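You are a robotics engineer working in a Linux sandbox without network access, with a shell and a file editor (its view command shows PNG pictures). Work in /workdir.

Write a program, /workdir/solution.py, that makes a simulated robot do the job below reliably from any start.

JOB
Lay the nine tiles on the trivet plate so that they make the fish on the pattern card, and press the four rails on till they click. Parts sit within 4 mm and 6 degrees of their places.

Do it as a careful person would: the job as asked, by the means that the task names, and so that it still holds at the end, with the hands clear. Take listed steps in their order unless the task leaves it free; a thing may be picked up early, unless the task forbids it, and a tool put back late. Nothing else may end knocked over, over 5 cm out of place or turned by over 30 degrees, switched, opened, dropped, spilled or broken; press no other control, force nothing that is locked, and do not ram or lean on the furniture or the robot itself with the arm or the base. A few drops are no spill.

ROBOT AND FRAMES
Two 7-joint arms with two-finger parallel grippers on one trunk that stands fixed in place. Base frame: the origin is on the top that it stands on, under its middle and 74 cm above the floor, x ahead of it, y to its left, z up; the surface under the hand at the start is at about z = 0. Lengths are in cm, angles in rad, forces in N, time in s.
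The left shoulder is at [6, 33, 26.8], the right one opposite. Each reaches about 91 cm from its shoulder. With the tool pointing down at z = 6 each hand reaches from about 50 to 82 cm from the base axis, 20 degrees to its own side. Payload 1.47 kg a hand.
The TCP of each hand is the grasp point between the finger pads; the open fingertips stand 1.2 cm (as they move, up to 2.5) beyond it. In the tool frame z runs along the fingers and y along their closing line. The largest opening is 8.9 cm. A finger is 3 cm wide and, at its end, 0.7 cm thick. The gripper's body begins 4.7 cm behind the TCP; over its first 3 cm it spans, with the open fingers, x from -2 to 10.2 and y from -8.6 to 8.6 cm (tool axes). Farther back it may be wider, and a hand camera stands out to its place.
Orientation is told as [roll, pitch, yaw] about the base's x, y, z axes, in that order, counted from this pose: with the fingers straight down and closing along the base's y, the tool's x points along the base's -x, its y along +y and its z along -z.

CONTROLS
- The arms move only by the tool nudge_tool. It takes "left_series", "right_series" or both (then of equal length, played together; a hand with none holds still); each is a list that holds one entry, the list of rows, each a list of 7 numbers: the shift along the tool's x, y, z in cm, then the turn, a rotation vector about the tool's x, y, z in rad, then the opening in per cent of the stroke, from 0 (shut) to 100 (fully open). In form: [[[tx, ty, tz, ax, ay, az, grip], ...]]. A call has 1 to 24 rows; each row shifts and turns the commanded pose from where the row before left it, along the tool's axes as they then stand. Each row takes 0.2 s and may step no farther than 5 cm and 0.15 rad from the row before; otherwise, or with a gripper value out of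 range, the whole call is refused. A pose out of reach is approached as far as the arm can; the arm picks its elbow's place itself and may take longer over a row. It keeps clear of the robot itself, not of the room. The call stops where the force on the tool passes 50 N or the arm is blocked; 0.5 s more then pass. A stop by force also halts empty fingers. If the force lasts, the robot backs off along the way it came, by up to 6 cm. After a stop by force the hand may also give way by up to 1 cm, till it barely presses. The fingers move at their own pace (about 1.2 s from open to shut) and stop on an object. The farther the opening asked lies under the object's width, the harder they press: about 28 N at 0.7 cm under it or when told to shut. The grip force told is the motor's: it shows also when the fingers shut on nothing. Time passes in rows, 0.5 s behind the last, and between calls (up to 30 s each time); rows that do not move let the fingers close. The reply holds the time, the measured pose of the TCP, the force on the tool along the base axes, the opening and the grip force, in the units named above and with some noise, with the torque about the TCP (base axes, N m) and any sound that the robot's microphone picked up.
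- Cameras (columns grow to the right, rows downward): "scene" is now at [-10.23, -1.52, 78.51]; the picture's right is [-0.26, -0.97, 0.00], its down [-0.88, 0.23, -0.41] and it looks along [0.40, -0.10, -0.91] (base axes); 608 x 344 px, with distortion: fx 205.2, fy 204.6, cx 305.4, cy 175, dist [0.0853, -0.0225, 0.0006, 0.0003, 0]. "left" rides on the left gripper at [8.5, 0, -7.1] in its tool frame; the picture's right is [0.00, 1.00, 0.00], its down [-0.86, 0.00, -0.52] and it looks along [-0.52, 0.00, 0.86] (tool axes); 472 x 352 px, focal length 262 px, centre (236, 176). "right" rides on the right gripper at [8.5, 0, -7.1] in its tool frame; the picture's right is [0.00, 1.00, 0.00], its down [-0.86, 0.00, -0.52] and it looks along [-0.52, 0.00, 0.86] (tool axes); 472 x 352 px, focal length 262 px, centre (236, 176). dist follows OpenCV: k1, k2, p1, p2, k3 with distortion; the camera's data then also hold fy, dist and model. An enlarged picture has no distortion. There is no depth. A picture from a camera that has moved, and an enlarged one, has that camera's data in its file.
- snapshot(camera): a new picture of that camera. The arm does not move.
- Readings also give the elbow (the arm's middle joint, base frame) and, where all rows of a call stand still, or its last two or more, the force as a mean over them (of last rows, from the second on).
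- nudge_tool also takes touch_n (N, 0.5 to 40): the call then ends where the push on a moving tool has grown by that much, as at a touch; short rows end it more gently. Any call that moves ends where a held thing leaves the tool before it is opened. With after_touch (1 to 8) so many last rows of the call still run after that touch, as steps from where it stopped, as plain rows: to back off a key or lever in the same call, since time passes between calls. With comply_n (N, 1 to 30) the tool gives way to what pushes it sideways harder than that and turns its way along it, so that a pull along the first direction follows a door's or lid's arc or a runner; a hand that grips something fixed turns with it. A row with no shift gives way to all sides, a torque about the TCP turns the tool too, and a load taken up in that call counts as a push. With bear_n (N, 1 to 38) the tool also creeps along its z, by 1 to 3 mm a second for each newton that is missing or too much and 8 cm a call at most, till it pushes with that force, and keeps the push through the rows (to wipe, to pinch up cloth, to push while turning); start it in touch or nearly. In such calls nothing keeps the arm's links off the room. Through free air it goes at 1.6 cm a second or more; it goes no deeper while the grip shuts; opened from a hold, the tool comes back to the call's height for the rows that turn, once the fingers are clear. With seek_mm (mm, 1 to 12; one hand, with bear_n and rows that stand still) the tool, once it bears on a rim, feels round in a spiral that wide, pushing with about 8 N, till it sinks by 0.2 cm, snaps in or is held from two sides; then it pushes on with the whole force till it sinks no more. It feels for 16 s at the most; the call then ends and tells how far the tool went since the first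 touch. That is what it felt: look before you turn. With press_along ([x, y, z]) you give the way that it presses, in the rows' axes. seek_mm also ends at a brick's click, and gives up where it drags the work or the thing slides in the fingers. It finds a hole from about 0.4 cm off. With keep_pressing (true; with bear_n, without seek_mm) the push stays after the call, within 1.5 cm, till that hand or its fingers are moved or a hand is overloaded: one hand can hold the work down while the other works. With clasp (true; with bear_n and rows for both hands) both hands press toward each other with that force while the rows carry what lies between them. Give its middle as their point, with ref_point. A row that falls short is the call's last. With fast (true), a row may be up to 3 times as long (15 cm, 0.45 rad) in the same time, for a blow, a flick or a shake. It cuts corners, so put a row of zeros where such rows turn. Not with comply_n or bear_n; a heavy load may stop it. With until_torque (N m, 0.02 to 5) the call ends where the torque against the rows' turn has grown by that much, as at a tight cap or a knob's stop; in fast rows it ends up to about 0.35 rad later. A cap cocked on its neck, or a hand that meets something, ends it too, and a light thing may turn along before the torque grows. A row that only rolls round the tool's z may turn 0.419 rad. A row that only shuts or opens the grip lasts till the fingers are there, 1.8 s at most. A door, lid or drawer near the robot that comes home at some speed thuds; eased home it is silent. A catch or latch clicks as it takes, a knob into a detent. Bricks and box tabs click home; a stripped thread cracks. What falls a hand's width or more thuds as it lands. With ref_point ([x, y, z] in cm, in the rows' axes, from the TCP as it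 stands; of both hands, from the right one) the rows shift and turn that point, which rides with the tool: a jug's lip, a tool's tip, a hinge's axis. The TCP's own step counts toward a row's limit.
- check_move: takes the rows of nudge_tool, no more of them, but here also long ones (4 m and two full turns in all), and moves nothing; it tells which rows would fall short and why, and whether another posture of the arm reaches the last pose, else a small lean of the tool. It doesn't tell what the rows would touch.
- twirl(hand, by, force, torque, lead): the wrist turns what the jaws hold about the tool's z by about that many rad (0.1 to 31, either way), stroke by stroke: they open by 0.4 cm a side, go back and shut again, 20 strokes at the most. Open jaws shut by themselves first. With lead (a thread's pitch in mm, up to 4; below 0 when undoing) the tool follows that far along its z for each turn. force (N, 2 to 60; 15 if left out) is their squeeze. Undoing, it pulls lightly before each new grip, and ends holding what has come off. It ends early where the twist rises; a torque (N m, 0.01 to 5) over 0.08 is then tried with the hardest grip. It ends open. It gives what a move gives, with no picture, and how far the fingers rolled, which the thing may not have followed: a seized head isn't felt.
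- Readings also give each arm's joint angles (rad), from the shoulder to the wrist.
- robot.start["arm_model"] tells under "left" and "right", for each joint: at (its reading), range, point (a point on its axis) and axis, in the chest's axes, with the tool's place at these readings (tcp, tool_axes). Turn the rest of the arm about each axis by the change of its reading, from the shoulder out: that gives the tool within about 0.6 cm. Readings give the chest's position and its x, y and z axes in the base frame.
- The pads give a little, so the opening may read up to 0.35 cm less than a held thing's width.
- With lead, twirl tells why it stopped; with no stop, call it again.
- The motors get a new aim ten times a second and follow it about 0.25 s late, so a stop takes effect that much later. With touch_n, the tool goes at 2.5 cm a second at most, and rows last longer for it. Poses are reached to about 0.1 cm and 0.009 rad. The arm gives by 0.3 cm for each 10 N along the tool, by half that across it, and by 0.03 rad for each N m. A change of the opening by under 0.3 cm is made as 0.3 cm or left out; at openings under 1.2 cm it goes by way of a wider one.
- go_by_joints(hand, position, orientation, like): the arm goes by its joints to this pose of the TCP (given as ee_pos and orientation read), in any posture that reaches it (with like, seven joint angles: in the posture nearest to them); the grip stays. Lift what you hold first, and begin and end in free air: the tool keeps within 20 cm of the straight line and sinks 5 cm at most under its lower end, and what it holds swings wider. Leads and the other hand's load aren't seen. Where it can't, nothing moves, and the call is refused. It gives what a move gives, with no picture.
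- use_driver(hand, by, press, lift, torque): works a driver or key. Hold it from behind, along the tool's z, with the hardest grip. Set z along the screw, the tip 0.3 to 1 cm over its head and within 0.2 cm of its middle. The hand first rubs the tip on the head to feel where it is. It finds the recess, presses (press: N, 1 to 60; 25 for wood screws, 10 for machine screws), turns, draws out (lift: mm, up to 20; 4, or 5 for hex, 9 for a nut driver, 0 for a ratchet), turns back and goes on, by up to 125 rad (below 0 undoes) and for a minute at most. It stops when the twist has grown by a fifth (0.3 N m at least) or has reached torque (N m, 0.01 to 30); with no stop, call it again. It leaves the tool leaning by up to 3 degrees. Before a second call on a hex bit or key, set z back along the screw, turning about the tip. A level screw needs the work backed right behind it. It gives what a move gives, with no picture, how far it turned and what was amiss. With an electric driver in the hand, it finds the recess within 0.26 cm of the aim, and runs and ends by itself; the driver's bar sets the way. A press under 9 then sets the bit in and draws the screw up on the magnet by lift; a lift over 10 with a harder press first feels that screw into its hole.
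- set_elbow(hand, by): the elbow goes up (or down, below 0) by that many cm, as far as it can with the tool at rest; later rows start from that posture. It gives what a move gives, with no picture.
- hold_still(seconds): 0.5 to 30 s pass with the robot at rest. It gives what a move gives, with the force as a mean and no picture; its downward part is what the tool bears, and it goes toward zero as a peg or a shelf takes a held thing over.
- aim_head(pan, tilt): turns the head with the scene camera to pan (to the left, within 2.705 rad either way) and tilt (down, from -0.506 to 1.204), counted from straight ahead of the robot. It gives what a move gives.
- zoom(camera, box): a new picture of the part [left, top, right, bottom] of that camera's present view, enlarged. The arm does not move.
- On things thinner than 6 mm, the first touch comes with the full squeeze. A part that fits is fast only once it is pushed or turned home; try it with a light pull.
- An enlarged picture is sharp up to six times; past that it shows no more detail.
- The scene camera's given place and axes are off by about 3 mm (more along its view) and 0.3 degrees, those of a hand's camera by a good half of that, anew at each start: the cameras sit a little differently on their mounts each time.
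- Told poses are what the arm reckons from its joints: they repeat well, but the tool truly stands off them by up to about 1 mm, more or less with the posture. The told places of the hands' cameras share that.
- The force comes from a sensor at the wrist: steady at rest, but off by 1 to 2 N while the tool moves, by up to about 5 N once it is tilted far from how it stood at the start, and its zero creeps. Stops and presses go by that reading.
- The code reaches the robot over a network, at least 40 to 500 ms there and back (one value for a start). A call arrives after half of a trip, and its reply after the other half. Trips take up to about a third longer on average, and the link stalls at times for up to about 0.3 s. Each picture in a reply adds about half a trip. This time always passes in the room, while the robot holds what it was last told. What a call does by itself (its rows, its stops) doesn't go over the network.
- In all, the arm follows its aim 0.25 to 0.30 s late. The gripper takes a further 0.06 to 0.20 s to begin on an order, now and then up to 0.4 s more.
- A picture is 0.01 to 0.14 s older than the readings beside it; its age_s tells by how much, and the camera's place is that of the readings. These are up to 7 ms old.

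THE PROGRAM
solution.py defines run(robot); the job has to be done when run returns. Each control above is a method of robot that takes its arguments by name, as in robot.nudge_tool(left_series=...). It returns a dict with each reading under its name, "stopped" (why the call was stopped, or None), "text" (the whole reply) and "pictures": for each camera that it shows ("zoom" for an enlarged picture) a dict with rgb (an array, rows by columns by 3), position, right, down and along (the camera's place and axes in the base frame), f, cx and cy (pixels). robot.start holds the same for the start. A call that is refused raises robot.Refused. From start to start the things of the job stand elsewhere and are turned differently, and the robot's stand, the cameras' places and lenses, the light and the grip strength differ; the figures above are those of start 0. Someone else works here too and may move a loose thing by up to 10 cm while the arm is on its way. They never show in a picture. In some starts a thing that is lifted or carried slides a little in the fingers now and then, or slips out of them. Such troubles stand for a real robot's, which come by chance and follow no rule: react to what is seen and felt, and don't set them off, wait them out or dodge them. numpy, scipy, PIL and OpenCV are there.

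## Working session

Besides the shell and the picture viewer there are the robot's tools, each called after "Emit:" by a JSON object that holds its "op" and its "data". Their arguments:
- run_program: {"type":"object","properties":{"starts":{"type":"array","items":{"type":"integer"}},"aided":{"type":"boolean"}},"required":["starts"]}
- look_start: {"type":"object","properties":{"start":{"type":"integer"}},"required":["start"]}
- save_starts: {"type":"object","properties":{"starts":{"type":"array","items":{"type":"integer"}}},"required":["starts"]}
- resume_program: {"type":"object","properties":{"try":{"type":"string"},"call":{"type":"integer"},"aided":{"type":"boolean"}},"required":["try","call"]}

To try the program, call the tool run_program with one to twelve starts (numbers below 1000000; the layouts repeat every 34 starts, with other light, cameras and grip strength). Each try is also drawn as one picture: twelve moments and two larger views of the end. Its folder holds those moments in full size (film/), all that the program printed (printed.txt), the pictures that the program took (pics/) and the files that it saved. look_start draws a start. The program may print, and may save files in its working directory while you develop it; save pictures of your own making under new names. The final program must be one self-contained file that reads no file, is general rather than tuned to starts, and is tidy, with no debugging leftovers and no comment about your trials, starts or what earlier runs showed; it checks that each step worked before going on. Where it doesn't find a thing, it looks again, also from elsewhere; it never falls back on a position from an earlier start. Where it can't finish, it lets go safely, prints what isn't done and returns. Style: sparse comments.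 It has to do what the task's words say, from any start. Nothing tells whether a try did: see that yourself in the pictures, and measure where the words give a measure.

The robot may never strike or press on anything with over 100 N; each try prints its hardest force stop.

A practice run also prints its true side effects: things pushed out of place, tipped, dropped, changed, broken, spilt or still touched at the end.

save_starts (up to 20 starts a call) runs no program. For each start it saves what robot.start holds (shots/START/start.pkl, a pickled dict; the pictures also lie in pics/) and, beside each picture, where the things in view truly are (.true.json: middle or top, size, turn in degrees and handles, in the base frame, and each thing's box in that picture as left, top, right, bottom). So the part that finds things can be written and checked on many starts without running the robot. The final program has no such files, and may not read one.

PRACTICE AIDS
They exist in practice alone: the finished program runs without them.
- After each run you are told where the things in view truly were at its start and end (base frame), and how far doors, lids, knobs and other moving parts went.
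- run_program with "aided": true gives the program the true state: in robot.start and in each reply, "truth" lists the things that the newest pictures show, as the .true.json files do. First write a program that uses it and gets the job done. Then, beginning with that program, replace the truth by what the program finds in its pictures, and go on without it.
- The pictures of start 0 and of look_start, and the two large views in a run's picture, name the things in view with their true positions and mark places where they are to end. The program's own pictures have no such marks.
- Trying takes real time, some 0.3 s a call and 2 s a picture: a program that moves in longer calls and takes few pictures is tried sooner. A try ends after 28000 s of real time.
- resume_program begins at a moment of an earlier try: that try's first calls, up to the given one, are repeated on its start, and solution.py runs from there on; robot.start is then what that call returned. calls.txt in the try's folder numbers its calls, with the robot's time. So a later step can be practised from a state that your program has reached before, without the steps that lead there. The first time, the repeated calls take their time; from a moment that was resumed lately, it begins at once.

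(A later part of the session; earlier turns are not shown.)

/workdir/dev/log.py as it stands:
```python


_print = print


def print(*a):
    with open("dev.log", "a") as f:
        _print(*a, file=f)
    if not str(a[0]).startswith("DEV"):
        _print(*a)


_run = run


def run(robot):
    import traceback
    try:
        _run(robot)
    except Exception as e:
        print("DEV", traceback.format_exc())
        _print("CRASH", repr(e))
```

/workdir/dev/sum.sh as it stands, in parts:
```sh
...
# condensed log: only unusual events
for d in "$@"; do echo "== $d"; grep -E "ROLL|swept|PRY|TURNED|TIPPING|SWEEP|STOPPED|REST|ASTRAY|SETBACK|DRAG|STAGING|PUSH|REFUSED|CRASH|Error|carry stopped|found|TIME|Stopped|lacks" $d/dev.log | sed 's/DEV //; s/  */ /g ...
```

```bash
cd /workdir && for s in 130 135 144 145 138; do echo "== $s"; grep -E "MISPLACE|ROLL|CLASP|TURNED|TIPPING|SWEEP|swept|STOPPED|SETBACK|press|PRESS|found|DRAG|STAGING" runs/060_start$s/dev.log | sed 's/DEV //; s/array//g; s/  */ /g' | awk '/MISPLACE/{f=1} f' | cut -c1-190; done | head -220; grep -n "STOPPED" src/*.py | cut -c1-220
```

```text
== 130
MISPLACE flip 10 512.5
TURNED
found a short rail [ 29.8 -27.7 1.2] [0. 0.] 
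ROLL True -> False 3.5 
press 8 0.01 0.01 [-1.7, 3.9, 9.0] None
press 16 0.01 0.01 [-0.6, 2.4, 13.1] None
press 24 0.01 0.0 [-1.2, 2.9, 21.5] None
press 30 0.01 0.0 [-1.5, 4.4, 29.3] None
press 36 0.01 0.0 [-1.3, 4.6, 35.4] None
STOPPED nudge_tool 605.1 stopped in row 3 (left hand): the force on the tool passed its limit at 50 N (the readings are from after the stop); the ['run', 'run', 'work', 'press_rail', 'bear',
CLASP None [([ 0.65, -0.07, 0.01]), ([-0.65, 0.04, 0.24])] [([-4.9, 0.5, 0.1]), ([ 8.7, 0.5, -0.2])]
CLASP None [([ 0.51, -0.1 , 1.75]), ([-0.79, 0.06, 2.02])] [([-7.5, 0.3, -0.5]), ([ 8. , 0.4, -0.1])]
CLASP None [([0.53, 2.49, 1.7 ]), ([-0.75, 2.57, 1.99])] [([-6.4, 0.4, -0.6]), ([6.4, 0.5, 0.3])]
CLASP None [([0.53, 2.48, 1.27]), ([-0.77, 2.64, 1.56])] [([-7.2, 0.6, -0.1]), ([ 6.8, 0.6, -0.2])]
STAGING [30. 18. 0.8] left 2.1 3.5 0.0 [0. 0. 1.6]
TURNED
SWEEP [8.75 0. 1.57079633] left 9.2 7.5
swept [ 7.5 -1.2] None
found a short rail [ 29.8 -29. 1.2] [0. 0.] 
ROLL True -> False 4.8 
press 8 0.13 0.11 [-0.3, 3.0, 7.5] None
press 16 0.13 0.09 [-1.5, 4.2, 15.1] None
press 24 0.13 -0.01 [-1.5, 4.7, 21.6] snap
MISPLACE flip 11 920.0
STAGING [30. 18. 0.8] right 0.9 7.3 0.0 [0. 0. 1.6]
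STAGING [39. 30. 2.4] left 2.1 3.6 0.0 [-5.5 0. 1.6]
SETBACK a long rail is not where it was seen 976.0 
found a long rail [52.1 13.5 1.2] [0. 0.] 
STAGING [39. 30. 5.6] left 4.0 2.2 0.0 [-3.5 0. 1.6]
TURNED
SWEEP [ 0. -8.75 0. ] left 9.6 7.5
swept [ 7.3 -0.3] None
found a long rail [ 16.1 -15.4 1.2] [0. 0.] 
ROLL True -> False 5.0 
ROLL True -> True 5.3 ON EDGE
STAGING [27. 12. -1.7] left 0.5 5.1 0.0 [0. 0. 1.6]
ROLL True -> True 5.5 ON EDGE
STAGING [27. 12. -1.7] left 0.5 3.8 0.0 [0. 0. 1.6]
TIPPING back True
TURNED
found a long rail [ 17.7 -15.5 1.2] [0. 0.] 
ROLL True -> False 3.4 
press 8 0.0 0.0 [-0.4, 2.1, 7.5] None
press 16 0.0 0.0 [-0.9, 1.6, 14.6] None
press 24 0.0 -0.01 [-1.1, 1.7, 21.2] None
press 30 0.0 -0.01 [-1.3, 3.0, 29.0] None
press 36 0.0 -0.01 [-0.6, 1.7, 34.0] None
STOPPED nudge_tool 1182.0 stopped in row 3 (left hand): the force on the tool passed its limit at 50 N (the readings are from after the stop); the ['run', 'run', 'work', 'press_rail', 'bear'
CLASP None [([ 0.63, -0.11, -0.02]), ([-0.67, 0.02, -0.1 ])] [([-7.3, -0.6, 3.1]), ([7. , 0.9, 0.3])]
CLASP None [([ 0.57, -0.07, 1.5 ]), ([-0.73, -0.02, 1.72])] [([-7. , -0.7, -0.5]), ([ 6.9, 0.6, -0.2])]
CLASP None [([0.55, 2.44, 1.5 ]), ([-0.76, 2.61, 1.69])] [([-8. , -1.1, -0.5]), ([7.4, 0.3, 0.2])]
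CLASP None [([0.64, 2.45, 1.18]), ([-0.69, 2.58, 1.29])] [([-8.7, -0.8, 2. ]), ([7.5, 0.8, 0.3])]
STAGING [30. 18. 3.9] right 1.7 3.5 0.0 [0. 0. 1.6]
TURNED
SWEEP [ 0. -8.75 0. ] left 9.6 7.5
swept [ 7.5 -1.2] None
found a long rail [ 17. -15.5 1.2] [0. 0.] 
ROLL True -> False 4.1 
press 8 0.12 0.11 [0.0, 1.2, 6.3] None
press 16 0.12 0.1 [0.0, 0.9, 13.2] None
press 24 0.12 0.01 [-1.1, 1.7, 21.5] snap
press 8 0.15 0.13 [-0.4, 2.1, 8.3] None
press 16 0.15 0.12 [0.5, 1.4, 13.9] None
press 24 0.15 -0.01 [-0.3, 1.2, 19.9] snap
The fish is laid and the four rails are pressed on.
== 135
MISPLACE flip 9 439.1
TURNED
found a short rail [ 47.9 -19.5 1.2] [0. 0.] 
ROLL True -> True 1.7 
DRAG a short rail [ 1.3 -3.2] left 8.4 [ 0. 0. -1.]
SETBACK a short rail is not where it was seen 490.8 
SWEEP [8.75 0. 1.57079633] left 9.6 7.5
swept [ 7.6 -0.3] None
found a short rail [ 49.7 -21.1 2.2] [0. 0.] ON EDGE
ROLL True -> True 4.1 ON EDGE
STAGING [24. 6. 1.6] right 0.4 8.5 0.0 [0. 0. 1.6]
TIPPING away True
press 8 -0.05 -0.06 [-0.5, -0.2, 6.5] None
press 16 -0.05 -0.06 [-2.1, -2.9, 15.7] None
press 24 -0.05 -0.06 [-3.5, -2.4, 23.1] None
press 30 -0.05 -0.07 [-1.9, -0.7, 27.4] None
press 36 -0.05 -0.07 [-1.6, -2.0, 35.1] None
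STOPPED nudge_tool 607.3 stopped in row 3 (right hand): the force on the tool passed its limit at 50 N (the readings are from after the stop); th ['run', 'run', 'work', 'press_rail', 'bear',
CLASP None [([-0.54, -0.01, 0.05]), ([ 0.64, -0.03, -0.1 ])] [([ 6.5, -0.1, -0.4]), ([-5.9, 0.3, 0.7])]
CLASP None [([-0.55, 0. , 1.92]), ([ 0.63, -0.07, 1.6 ])] [([ 6.9, -0.2, -0.8]), ([-6.9, -0.4, -0.3])]
CLASP None [([-0.54, 2.59, 1.93]), ([0.64, 2.55, 1.63])] [([ 7.4, -0.1, -0.5]), ([-7.6, -0.3, -0.6])]
CLASP None [([-0.53, 2.58, 1.44]), ([0.66, 2.52, 1.15])] [([ 7. , -0.2, -0.3]), ([-6.8, -0.6, -0.2])]
STAGING [24. 0. 1.6] right 1.4 3.5 0.0 [0. 0. 1.6]
TURNED
found a short rail [ 48.9 -20.4 1.2] [0. 0.] 
ROLL True -> False 3.1 
DRAG a short rail [-0. -2.] left 8.4 [ 0. 0. -1.]
ROLL True -> False 4.4 
press 8 0.05 0.04 [-1.3, -0.6, 5.8] None
press 16 0.05 -0.03 [-4.3, -3.4, 15.9] snap
press 24 0.05 -0.03 [-2.2, -2.6, 21.9] None
press 8 0.07 0.05 [-2.6, -1.0, 7.8] None
press 16 0.07 -0.08 [-3.4, 0.3, 13.2] snap
press 24 0.07 -0.08 [-2.5, 0.2, 21.3] None
press 8 0.07 0.05 [-1.7, -0.7, 6.7] None
press 16 0.07 0.04 [-2.0, -1.5, 14.5] None
press 24 0.07 -0.07 [-3.4, -2.0, 22.0] snap
MISPLACE flip 12 960.7
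STAGING [ 33. -33. 5.] right 3.6 3.2 0.25 [0.6 0. 1.9]
TURNED
found a long rail [ 31.8 -21.1 1.2] [0. 0.] 
ROLL True -> False 3.6 
press 8 0.02 0.03 [-0.5, 2.1, 7.9] None
press 16 0.02 0.02 [-0.8, 2.6, 14.1] None
press 24 0.02 0.02 [-0.7, 1.4, 21.5] None
press 30 0.02 0.02 [-0.9, 1.8, 28.1] None
press 36 0.02 0.02 [-0.3, 2.1, 34.3] None
STOPPED nudge_tool 1072.7 stopped in row 3 (left hand): the force on the tool passed its limit at 50 N (the readings are from after the stop); the ['run', 'run', 'work', 'press_rail', 'bear'
CLASP None [([ 0.69, -0.05, -0.09]), ([-0.65, -0.02, 0.11])] [([-8. , 0.7, 2.4]), ([ 7. , -0.4, -0.8])]
CLASP None [([ 0.61, -0.05, 1.55]), ([-0.7 , 0.02, 1.86])] [([-6.8, 0. , -1.1]), ([ 6.7, 0.5, -0.6])]
CLASP None [([0.64, 2.49, 1.56]), ([-0.69, 2.57, 1.98])] [([-7.3, -0.3, -0.8]), ([ 7.2, 0.3, -0.5])]
CLASP None [([0.65, 2.53, 1.14]), ([-0.7 , 2.59, 1.42])] [([-7.6, -0.4, 0.4]), ([ 6.9, 0.2, -0.4])]
STAGING [ 39. -33. -0.8] right 1.5 3.5 0.0 [0. 0. 1.6]
TURNED
SWEEP [ 0. -8.75 0. ] left 9.6 7.5
swept [ 7.5 -1.2] None
found a long rail [ 30.3 -22.7 1.2] [0. 0.] 
ROLL True -> False 5.8 
press 8 0.16 0.15 [-2.0, 3.1, 7.8] None
press 16 0.16 0.13 [-2.0, 3.3, 14.2] None
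press 24 0.16 0.02 [-1.9, 4.3, 22.1] snap
The fish is laid and the four rails are pressed on.
== 144
MISPLACE flip 11 557.9
TURNED
found a long rail [ 24.9 -22.8 1.2] [0. 0.] 
ROLL True -> False 3.3 
press 8 -0.01 -0.02 [-0.5, 1.0, 7.5] None
press 16 -0.01 -0.03 [-1.2, 2.1, 14.3] None
press 24 -0.01 -0.03 [-2.5, 2.6, 22.3] None
press 30 -0.01 -0.03 [-1.2, 1.5, 27.2] None
press 36 -0.01 -0.03 [-1.0, 1.6, 34.7] None
STOPPED nudge_tool 637.2 stopped in row 3 (left hand): the force on the tool passed its limit at 50 N (the readings are from after the stop); the ['run', 'run', 'work', 'press_rail', 'bear',
CLASP None [([ 0.58, -0.05, -0.03]), ([-0.6 , -0.02, 0.11])] [([-7.6, 0.6, 4.3]), ([ 6.1, 0.2, -0.7])]
CLASP None [([ 0.54, -0.08, 1.59]), ([-0.63, 0. , 1.89])] [([-6. , 0.1, -0.1]), ([ 6.2, 0.3, -0.8])]
CLASP None [([0.53, 2.44, 1.65]), ([-0.65, 2.5 , 1.88])] [([-6.6, -0.1, -0.1]), ([ 7. , 0.1, -0.6])]
CLASP None [([0.56, 2.48, 1.26]), ([-0.63, 2.56, 1.42])] [([-7.5, 0.4, 1.7]), ([ 7.3, 0.3, -0.6])]
STAGING [ 36. -33. 4.1] right 1.7 3.5 0.0 [0. 0. 1.6]
press 8 0.09 0.07 [-1.0, -0.9, 5.6] None
press 16 0.09 0.06 [-3.4, -2.5, 15.7] None
press 24 0.09 -0.05 [-2.6, -3.1, 22.6] snap
TURNED
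found a long rail [ 24.6 -23.4 1.2] [0. 0.] 
ROLL True -> False 4.0 
press 8 0.12 0.11 [-0.9, 2.4, 8.7] None
press 16 0.12 0.1 [-0.7, 2.3, 14.0] None
press 24 0.12 0.07 [-1.3, 3.7, 22.2] None
press 30 0.12 -0.01 [-1.3, 2.5, 28.4] snap
The fish is laid and the four rails are pressed on.
== 145
MISPLACE flip 10 571.4
TURNED
found a short rail [ 47.5 -25.8 2.3] [0. 0.] ON EDGE
ROLL True -> True 3.3 ON EDGE
STAGING [ 30. -42. 1.4] right 1.6 5.9 0.0 [0. 0. 1.6]
SETBACK a short rail is not in the fingers 613.9 
SWEEP [8.75 0. 1.57079633] left 9.6 7.5
swept [ 7.6 -1.2] None
found a short rail [ 48.9 -28.1 1.2] [0. 0.] 
press 8 0.03 0.02 [-2.4, -0.6, 5.8] None
press 16 0.03 0.02 [-2.5, 0.3, 13.0] None
press 24 0.03 0.02 [-3.7, -0.7, 22.9] None
press 30 0.03 0.01 [-3.4, 0.2, 27.6] None
press 36 0.03 0.01 [-4.9, -1.1, 35.7] None
CLASP None [([-0.6 , 0.06, -0.03]), ([ 0.68, 0.04, -0. ])] [([ 7. , -0.8, -0.3]), ([-7.6, 0.4, 2.5])]
CLASP None [([-0.56, 0.05, 1.86]), ([0.73, 0.07, 1.62])] [([ 7.8, -0.5, -0.8]), ([-6.9, 0.4, -1. ])]
CLASP None [([-0.56, 2.61, 1.85]), ([0.74, 2.61, 1.64])] [([ 7.3, -0.8, -0.9]), ([-6.5, 0.7, -1.1])]
CLASP None [([-0.59, 2.62, 1.46]), ([0.75, 2.68, 1.22])] [([ 8.4, -0.7, -0.1]), ([-7.7, 0. , 1.5])]
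STAGING [ 36. -42. 5.4] right 1.6 3.5 0.0 [0. 0. 1.6]
TURNED
found a short rail [ 47.3 -25.8 1.2] [0. 0.] 
ROLL True -> False 3.3 
STAGING [ 30. -27. 5.3] right 9.0 1.8 0.0 [5.5 0. 1.6]
press 8 0.13 0.11 [-1.5, 3.1, 8.3] None
press 16 0.13 0.1 [-0.8, 2.5, 13.8] None
press 24 0.13 0.01 [-2.3, 3.6, 21.8] snap
press 8 0.15 0.13 [-2.6, 0.0, 6.9] None
press 16 0.15 0.12 [-2.8, -1.9, 13.5] None
press 24 0.15 0.01 [-3.4, -2.3, 21.8] snap
MISPLACE flip 12 973.4
TURNED
found a long rail [ 29.7 -23.8 1.2] [0. 0.] 
ROLL True -> False 4.3 
press 8 0.01 0.01 [1.2, 0.4, 6.0] None
press 16 0.01 0.0 [-1.7, 5.4, 15.7] None
press 24 0.01 0.0 [-0.2, 2.7, 22.0] None
press 30 0.01 0.0 [-0.2, 2.5, 28.2] None
press 36 0.01 0.0 [0.2, 1.3, 33.8] None
STOPPED nudge_tool 1053.8 stopped in row 3 (left hand): the force on the tool passed its limit at 50 N (the readings are from after the stop); the ['run', 'run', 'work', 'press_rail', 'bear'
CLASP None [([-0.65, -0.04, -0. ]), ([ 0.57, -0.06, 0.03])] [([6.5, 1. , 2.4]), ([-7.8, -2.6, -0.5])]
CLASP None [([-0.57, -0.02, 1.51]), ([0.7 , 0.03, 1.83])] [([ 8. , 1. , -1.5]), ([-7.2, -0.1, -1.2])]
CLASP None [([-0.6 , 2.58, 1.46]), ([0.64, 2.58, 1.9 ])] [([ 7.9, 0.6, -1.9]), ([-7.3, -0.1, -0.7])]
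CLASP None [([-0.66, 2.57, 1.36]), ([0.6 , 2.61, 1.41])] [([9.5, 1.2, 3.5]), ([-7.6, 0. , -1.1])]
STAGING [ 39. -36. 6.9] right 1.5 3.5 0.0 [0. 0. 1.6]
TURNED
SWEEP [ 0. -8.75 0. ] left 9.6 7.5
swept [ 7.3 -1.2] None
found a long rail [ 29. -24.2 1.2] [0. 0.] 
ROLL True -> False 5.1 
press 8 0.13 0.12 [0.5, 2.8, 6.7] None
press 16 0.13 0.1 [-1.3, 4.0, 14.7] None
press 24 0.13 0.01 [-0.3, 4.0, 21.0] snap
The fish is laid and the four rails are pressed on.
== 138
MISPLACE flip 12 673.5
TURNED
found a long rail [ 47.6 -20.1 2.2] [0. 0.] ON EDGE
ROLL True -> True 2.6 ON EDGE
STAGING [33. 9. 1.6] left 1.2 4.0 0.0 [0. 0. 1.6]
SETBACK a long rail is not in the fingers 722.5 
SWEEP [ 0. -8.75 0. ] right 4.9 7.5
swept [ 7.6 -1.6] None
found a long rail [ 51.7 -25.6 2.2] [0. 0.] ON EDGE
src/30_rig.py:29:        print("DEV STOPPED", name, self.state["t"], self.reply["stopped"][:120], [f.name for f in __import__("traceback").extract_stack()[-7:-1]]) if self.reply.get("stopped") and "as was asked" not in s
```

```bash
cd /workdir; ls; wc -l src/*.py; cat dev/build.sh; grep -E "MISPLACE|ROLL|CLASP|TURNED|TIPPING|SWEEP|SETBACK|press|found|STAGING" runs/060_start138/dev.log | cut -c1-220 | tail -120
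```

```text
dev
pics
runs
shots
solution.py
src
start0
tmp
   268 src/10_motion.py
   564 src/20_vision.py
   220 src/30_rig.py
   202 src/40_plan.py
   433 src/50_bench.py
   610 src/60_job.py
  2297 total
#!/bin/bash
cd /workdir
if [ "$1" = final ]; then cat src/*.py | grep -v '# DEV$' > solution.py; else cat src/*.py dev/log.py "$@" > solution.py; fi
python -m pyflakes solution.py 2>/dev/null; python -c "import ast;ast.parse(open('/workdir/solution.py').read())"; wc -l solution.py
DEV SETBACK tile 3 is not in the fingers 275.7 
DEV found tile 3 [ 30.4 -13.9   2.1] [0. 0.] 
DEV STAGING [30.  -3.   1.5] left 2.9 3.0 0.0 [0.  0.  1.4]
DEV STAGING [30.  -3.   1.5] right 3.9 3.4 0.5 [1.1 0.  1.8]
DEV press 8 0.13 0.12 [-2.5, -0.1, 6.5] None
DEV press 16 0.13 0.1 [-3.0, -0.7, 15.4] None
DEV press 24 0.13 0.03 [-3.2, 1.2, 23.8] snap
DEV press 8 0.15 0.13 [-0.6, 0.1, 6.7] None
DEV press 16 0.15 0.1 [-2.2, -2.3, 15.7] None
DEV press 24 0.15 0.01 [-3.8, -3.3, 24.4] snap
DEV STAGING [ 33.  -45.    1.6] right 2.5 8.6 0.5 [-1.2  0.   2. ]
DEV press 8 0.12 0.1 [-0.6, -2.3, 8.4] None
DEV press 16 0.12 0.09 [-4.6, -1.3, 17.1] None
DEV press 24 0.12 0.01 [-4.2, -1.2, 23.7] snap
DEV MISPLACE flip 12 673.5
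DEV TURNED
DEV found a long rail [ 47.6 -20.1   2.2] [0. 0.] ON EDGE
DEV ROLL True -> True 2.6 ON EDGE
DEV STAGING [33.   9.   1.6] left 1.2 4.0 0.0 [0.  0.  1.6]
DEV SETBACK a long rail is not in the fingers 722.5 
DEV SWEEP [ 0.   -8.75  0.  ] right 4.9 7.5
DEV found a long rail [ 51.7 -25.6   2.2] [0. 0.] ON EDGE
DEV ROLL True -> True 6.7 ON EDGE
DEV STAGING [33.   9.   1.6] right 5.6 0.9 0.0 [0.  0.  1.6]
DEV TIPPING away True
DEV press 8 0.03 0.02 [-1.7, -0.7, 8.1] None
DEV press 16 0.03 0.0 [-2.8, -0.3, 15.9] None
DEV press 24 0.03 0.0 [-2.9, -1.6, 23.1] None
DEV press 30 0.03 -0.01 [-3.2, -0.9, 30.1] None
DEV press 36 0.03 -0.01 [-3.1, -0.1, 34.6] None
DEV STOPPED nudge_tool 847.5 stopped in row 3 (right hand): the force on the tool passed its limit at 50 N (the readings are from after the stop); th ['run', 'run', 'work', 'press_rail', 'bear', 'nudge']
DEV CLASP None [array([-0.59, -0.13, -0.06]), array([ 0.66, -0.02, -0.  ])] [array([6.9, 0.7, 1.9]), array([-6.8, -0.4,  0.9])]
DEV CLASP None [array([-0.56, -0.21,  1.6 ]), array([0.68, 0.04, 1.77])] [array([ 7.4, -0.5, -0.8]), array([-8.1, -0.8,  0.5])]
DEV CLASP None [array([-0.56,  2.48,  1.63]), array([0.69, 2.57, 1.78])] [array([ 7.2, -0.6, -0.9]), array([-8. , -0.8,  0.5])]
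DEV CLASP None [array([-0.55,  2.51,  1.17]), array([0.69, 2.54, 1.36])] [array([ 6.7, -0.3, -0.8]), array([-7.4, -0.6,  0.7])]
DEV STAGING [33.   6.   1.6] left 1.5 3.5 0.0 [0.  0.  1.6]
DEV TURNED
DEV found a long rail [ 47.  -20.    1.2] [0. 0.] 
DEV ROLL True -> False 2.2 
DEV SETBACK a long rail is not where it was seen 971.6 
DEV SWEEP [ 0.   -8.75  0.  ] right 5.0 7.5
DEV found a long rail [ 47.4 -20.    1.2] [0. 0.] 
DEV ROLL True -> False 2.5 
DEV ROLL True -> False 2.6 
DEV STAGING [33.   6.   1.6] left 2.6 3.5 0.0 [3.5 0.  1.6]
DEV ROLL True -> False 2.6 
DEV ROLL True -> False 3.9 
DEV press 8 0.0 -0.01 [-0.1, 1.2, 7.6] None
DEV press 16 0.0 -0.01 [-1.8, 2.0, 15.3] None
DEV press 24 0.0 -0.02 [-0.9, 1.3, 21.6] None
DEV press 30 0.0 -0.02 [-0.6, 1.4, 27.8] None
DEV press 36 0.0 -0.02 [-0.5, -0.4, 34.2] None
DEV CLASP None [array([-0.62, -0.08, -0.06]), array([ 0.62, -0.02,  0.06])] [array([6.2, 0.6, 2.7]), array([-7.9, -2.1,  0.9])]
DEV CLASP None [array([-0.58, -0.08,  1.56]), array([ 0.68, -0.03,  1.8 ])] [array([ 6.4, -0.3, -1. ]), array([-7.4, -0.8,  0.6])]
DEV CLASP None [array([-0.51,  2.53,  1.58]), array([0.73, 2.49, 1.82])] [array([ 6.8, -0.2, -0.4]), array([-7.5, -0.9,  0.8])]
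DEV CLASP None [array([-0.54,  2.52,  1.18]), array([0.73, 2.52, 1.42])] [array([7.9, 0.1, 1.2]), array([-7.9, -0.9,  1.1])]
DEV STAGING [33.   6.   1.6] left 1.5 3.5 0.0 [0.  0.  1.6]
DEV STAGING [33.   6.   1.6] left 1.4 6.5 0.0 [-3.5  0.   1.6]
DEV STAGING [33.   6.   1.6] left 3.0 3.3 0.0 [3.5 0.  1.6]
DEV STAGING [33.   6.   1.6] left 2.0 5.1 0.0 [5.5 0.  1.6]
DEV TURNED
DEV found a long rail [ 48.4 -20.2   1.2] [0. 0.] 
DEV ROLL True -> False 3.6 
DEV STAGING [33.   6.   1.6] left 2.4 3.4 0.0 [3.5 0.  1.6]
DEV ROLL True -> False 4.4 
DEV SETBACK a long rail is not in the fingers 1384.0 
DEV found a long rail [ 53.8 -18.4   1.2] [0. 0.] 
DEV press 8 0.0 0.0 [-1.4, 1.5, 8.3] None
DEV press 16 0.0 0.0 [-0.9, 0.4, 13.8] None
DEV press 24 0.0 -0.01 [-1.0, -0.3, 21.9] None
DEV press 30 0.0 -0.01 [-0.3, -0.1, 26.7] None
DEV press 36 0.0 -0.01 [-0.6, -0.2, 33.9] None
DEV CLASP None [array([ 0.66, -0.11, -0.05]), array([-0.58,  0.01, -0.01])] [array([-5.9,  0.5,  1.6]), array([ 8. , -0.7,  1.5])]
DEV CLASP None [array([ 0.52, -0.14,  1.56]), array([-0.74,  0.02,  1.84])] [array([-6.2, -0.4, -1.2]), array([ 7.2, -0.8,  1.2])]
DEV CLASP None [array([0.56, 2.45, 1.59]), array([-0.72,  2.59,  1.76])] [array([-6.6, -0.7, -1. ]), array([ 7.3, -0.9,  1.2])]
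DEV CLASP None [array([0.57, 2.42, 1.17]), array([-0.7 ,  2.58,  1.32])] [array([-7. , -0. ,  0.5]), array([ 7.6, -0.9,  1.2])]
DEV STAGING [33.   6.  -1.6] left 3.2 3.5 0.0 [-5.5  0.   1.6]
DEV STAGING [33.   6.  -1.5] left 2.0 6.6 0.0 [5.5 0.  1.6]
DEV SETBACK a long rail is not where it was seen 1558.0 
DEV SWEEP [ 0.   -8.75  0.  ] right 5.5 7.5
DEV found a long rail [ 42.3 -20.2   2.6] [0. 0.] 
DEV STAGING [33.   6.  -1.6] right 17.9 -0.3 0.5 [-2.3 -0.   2. ]
DEV STAGING [33.   6.  -1.6] right 2.6 6.0 0.5 [-1.2  0.   2. ]
DEV STAGING [33.   6.  -1.6] left 5.3 3.9 0.0 [3.5 0.  1.6]
DEV STAGING [33.   6.  -1.6] right 4.1 6.9 0.5 [-6.7  0.   2. ]
Not done: 1 of the rails are not pressed on.
```

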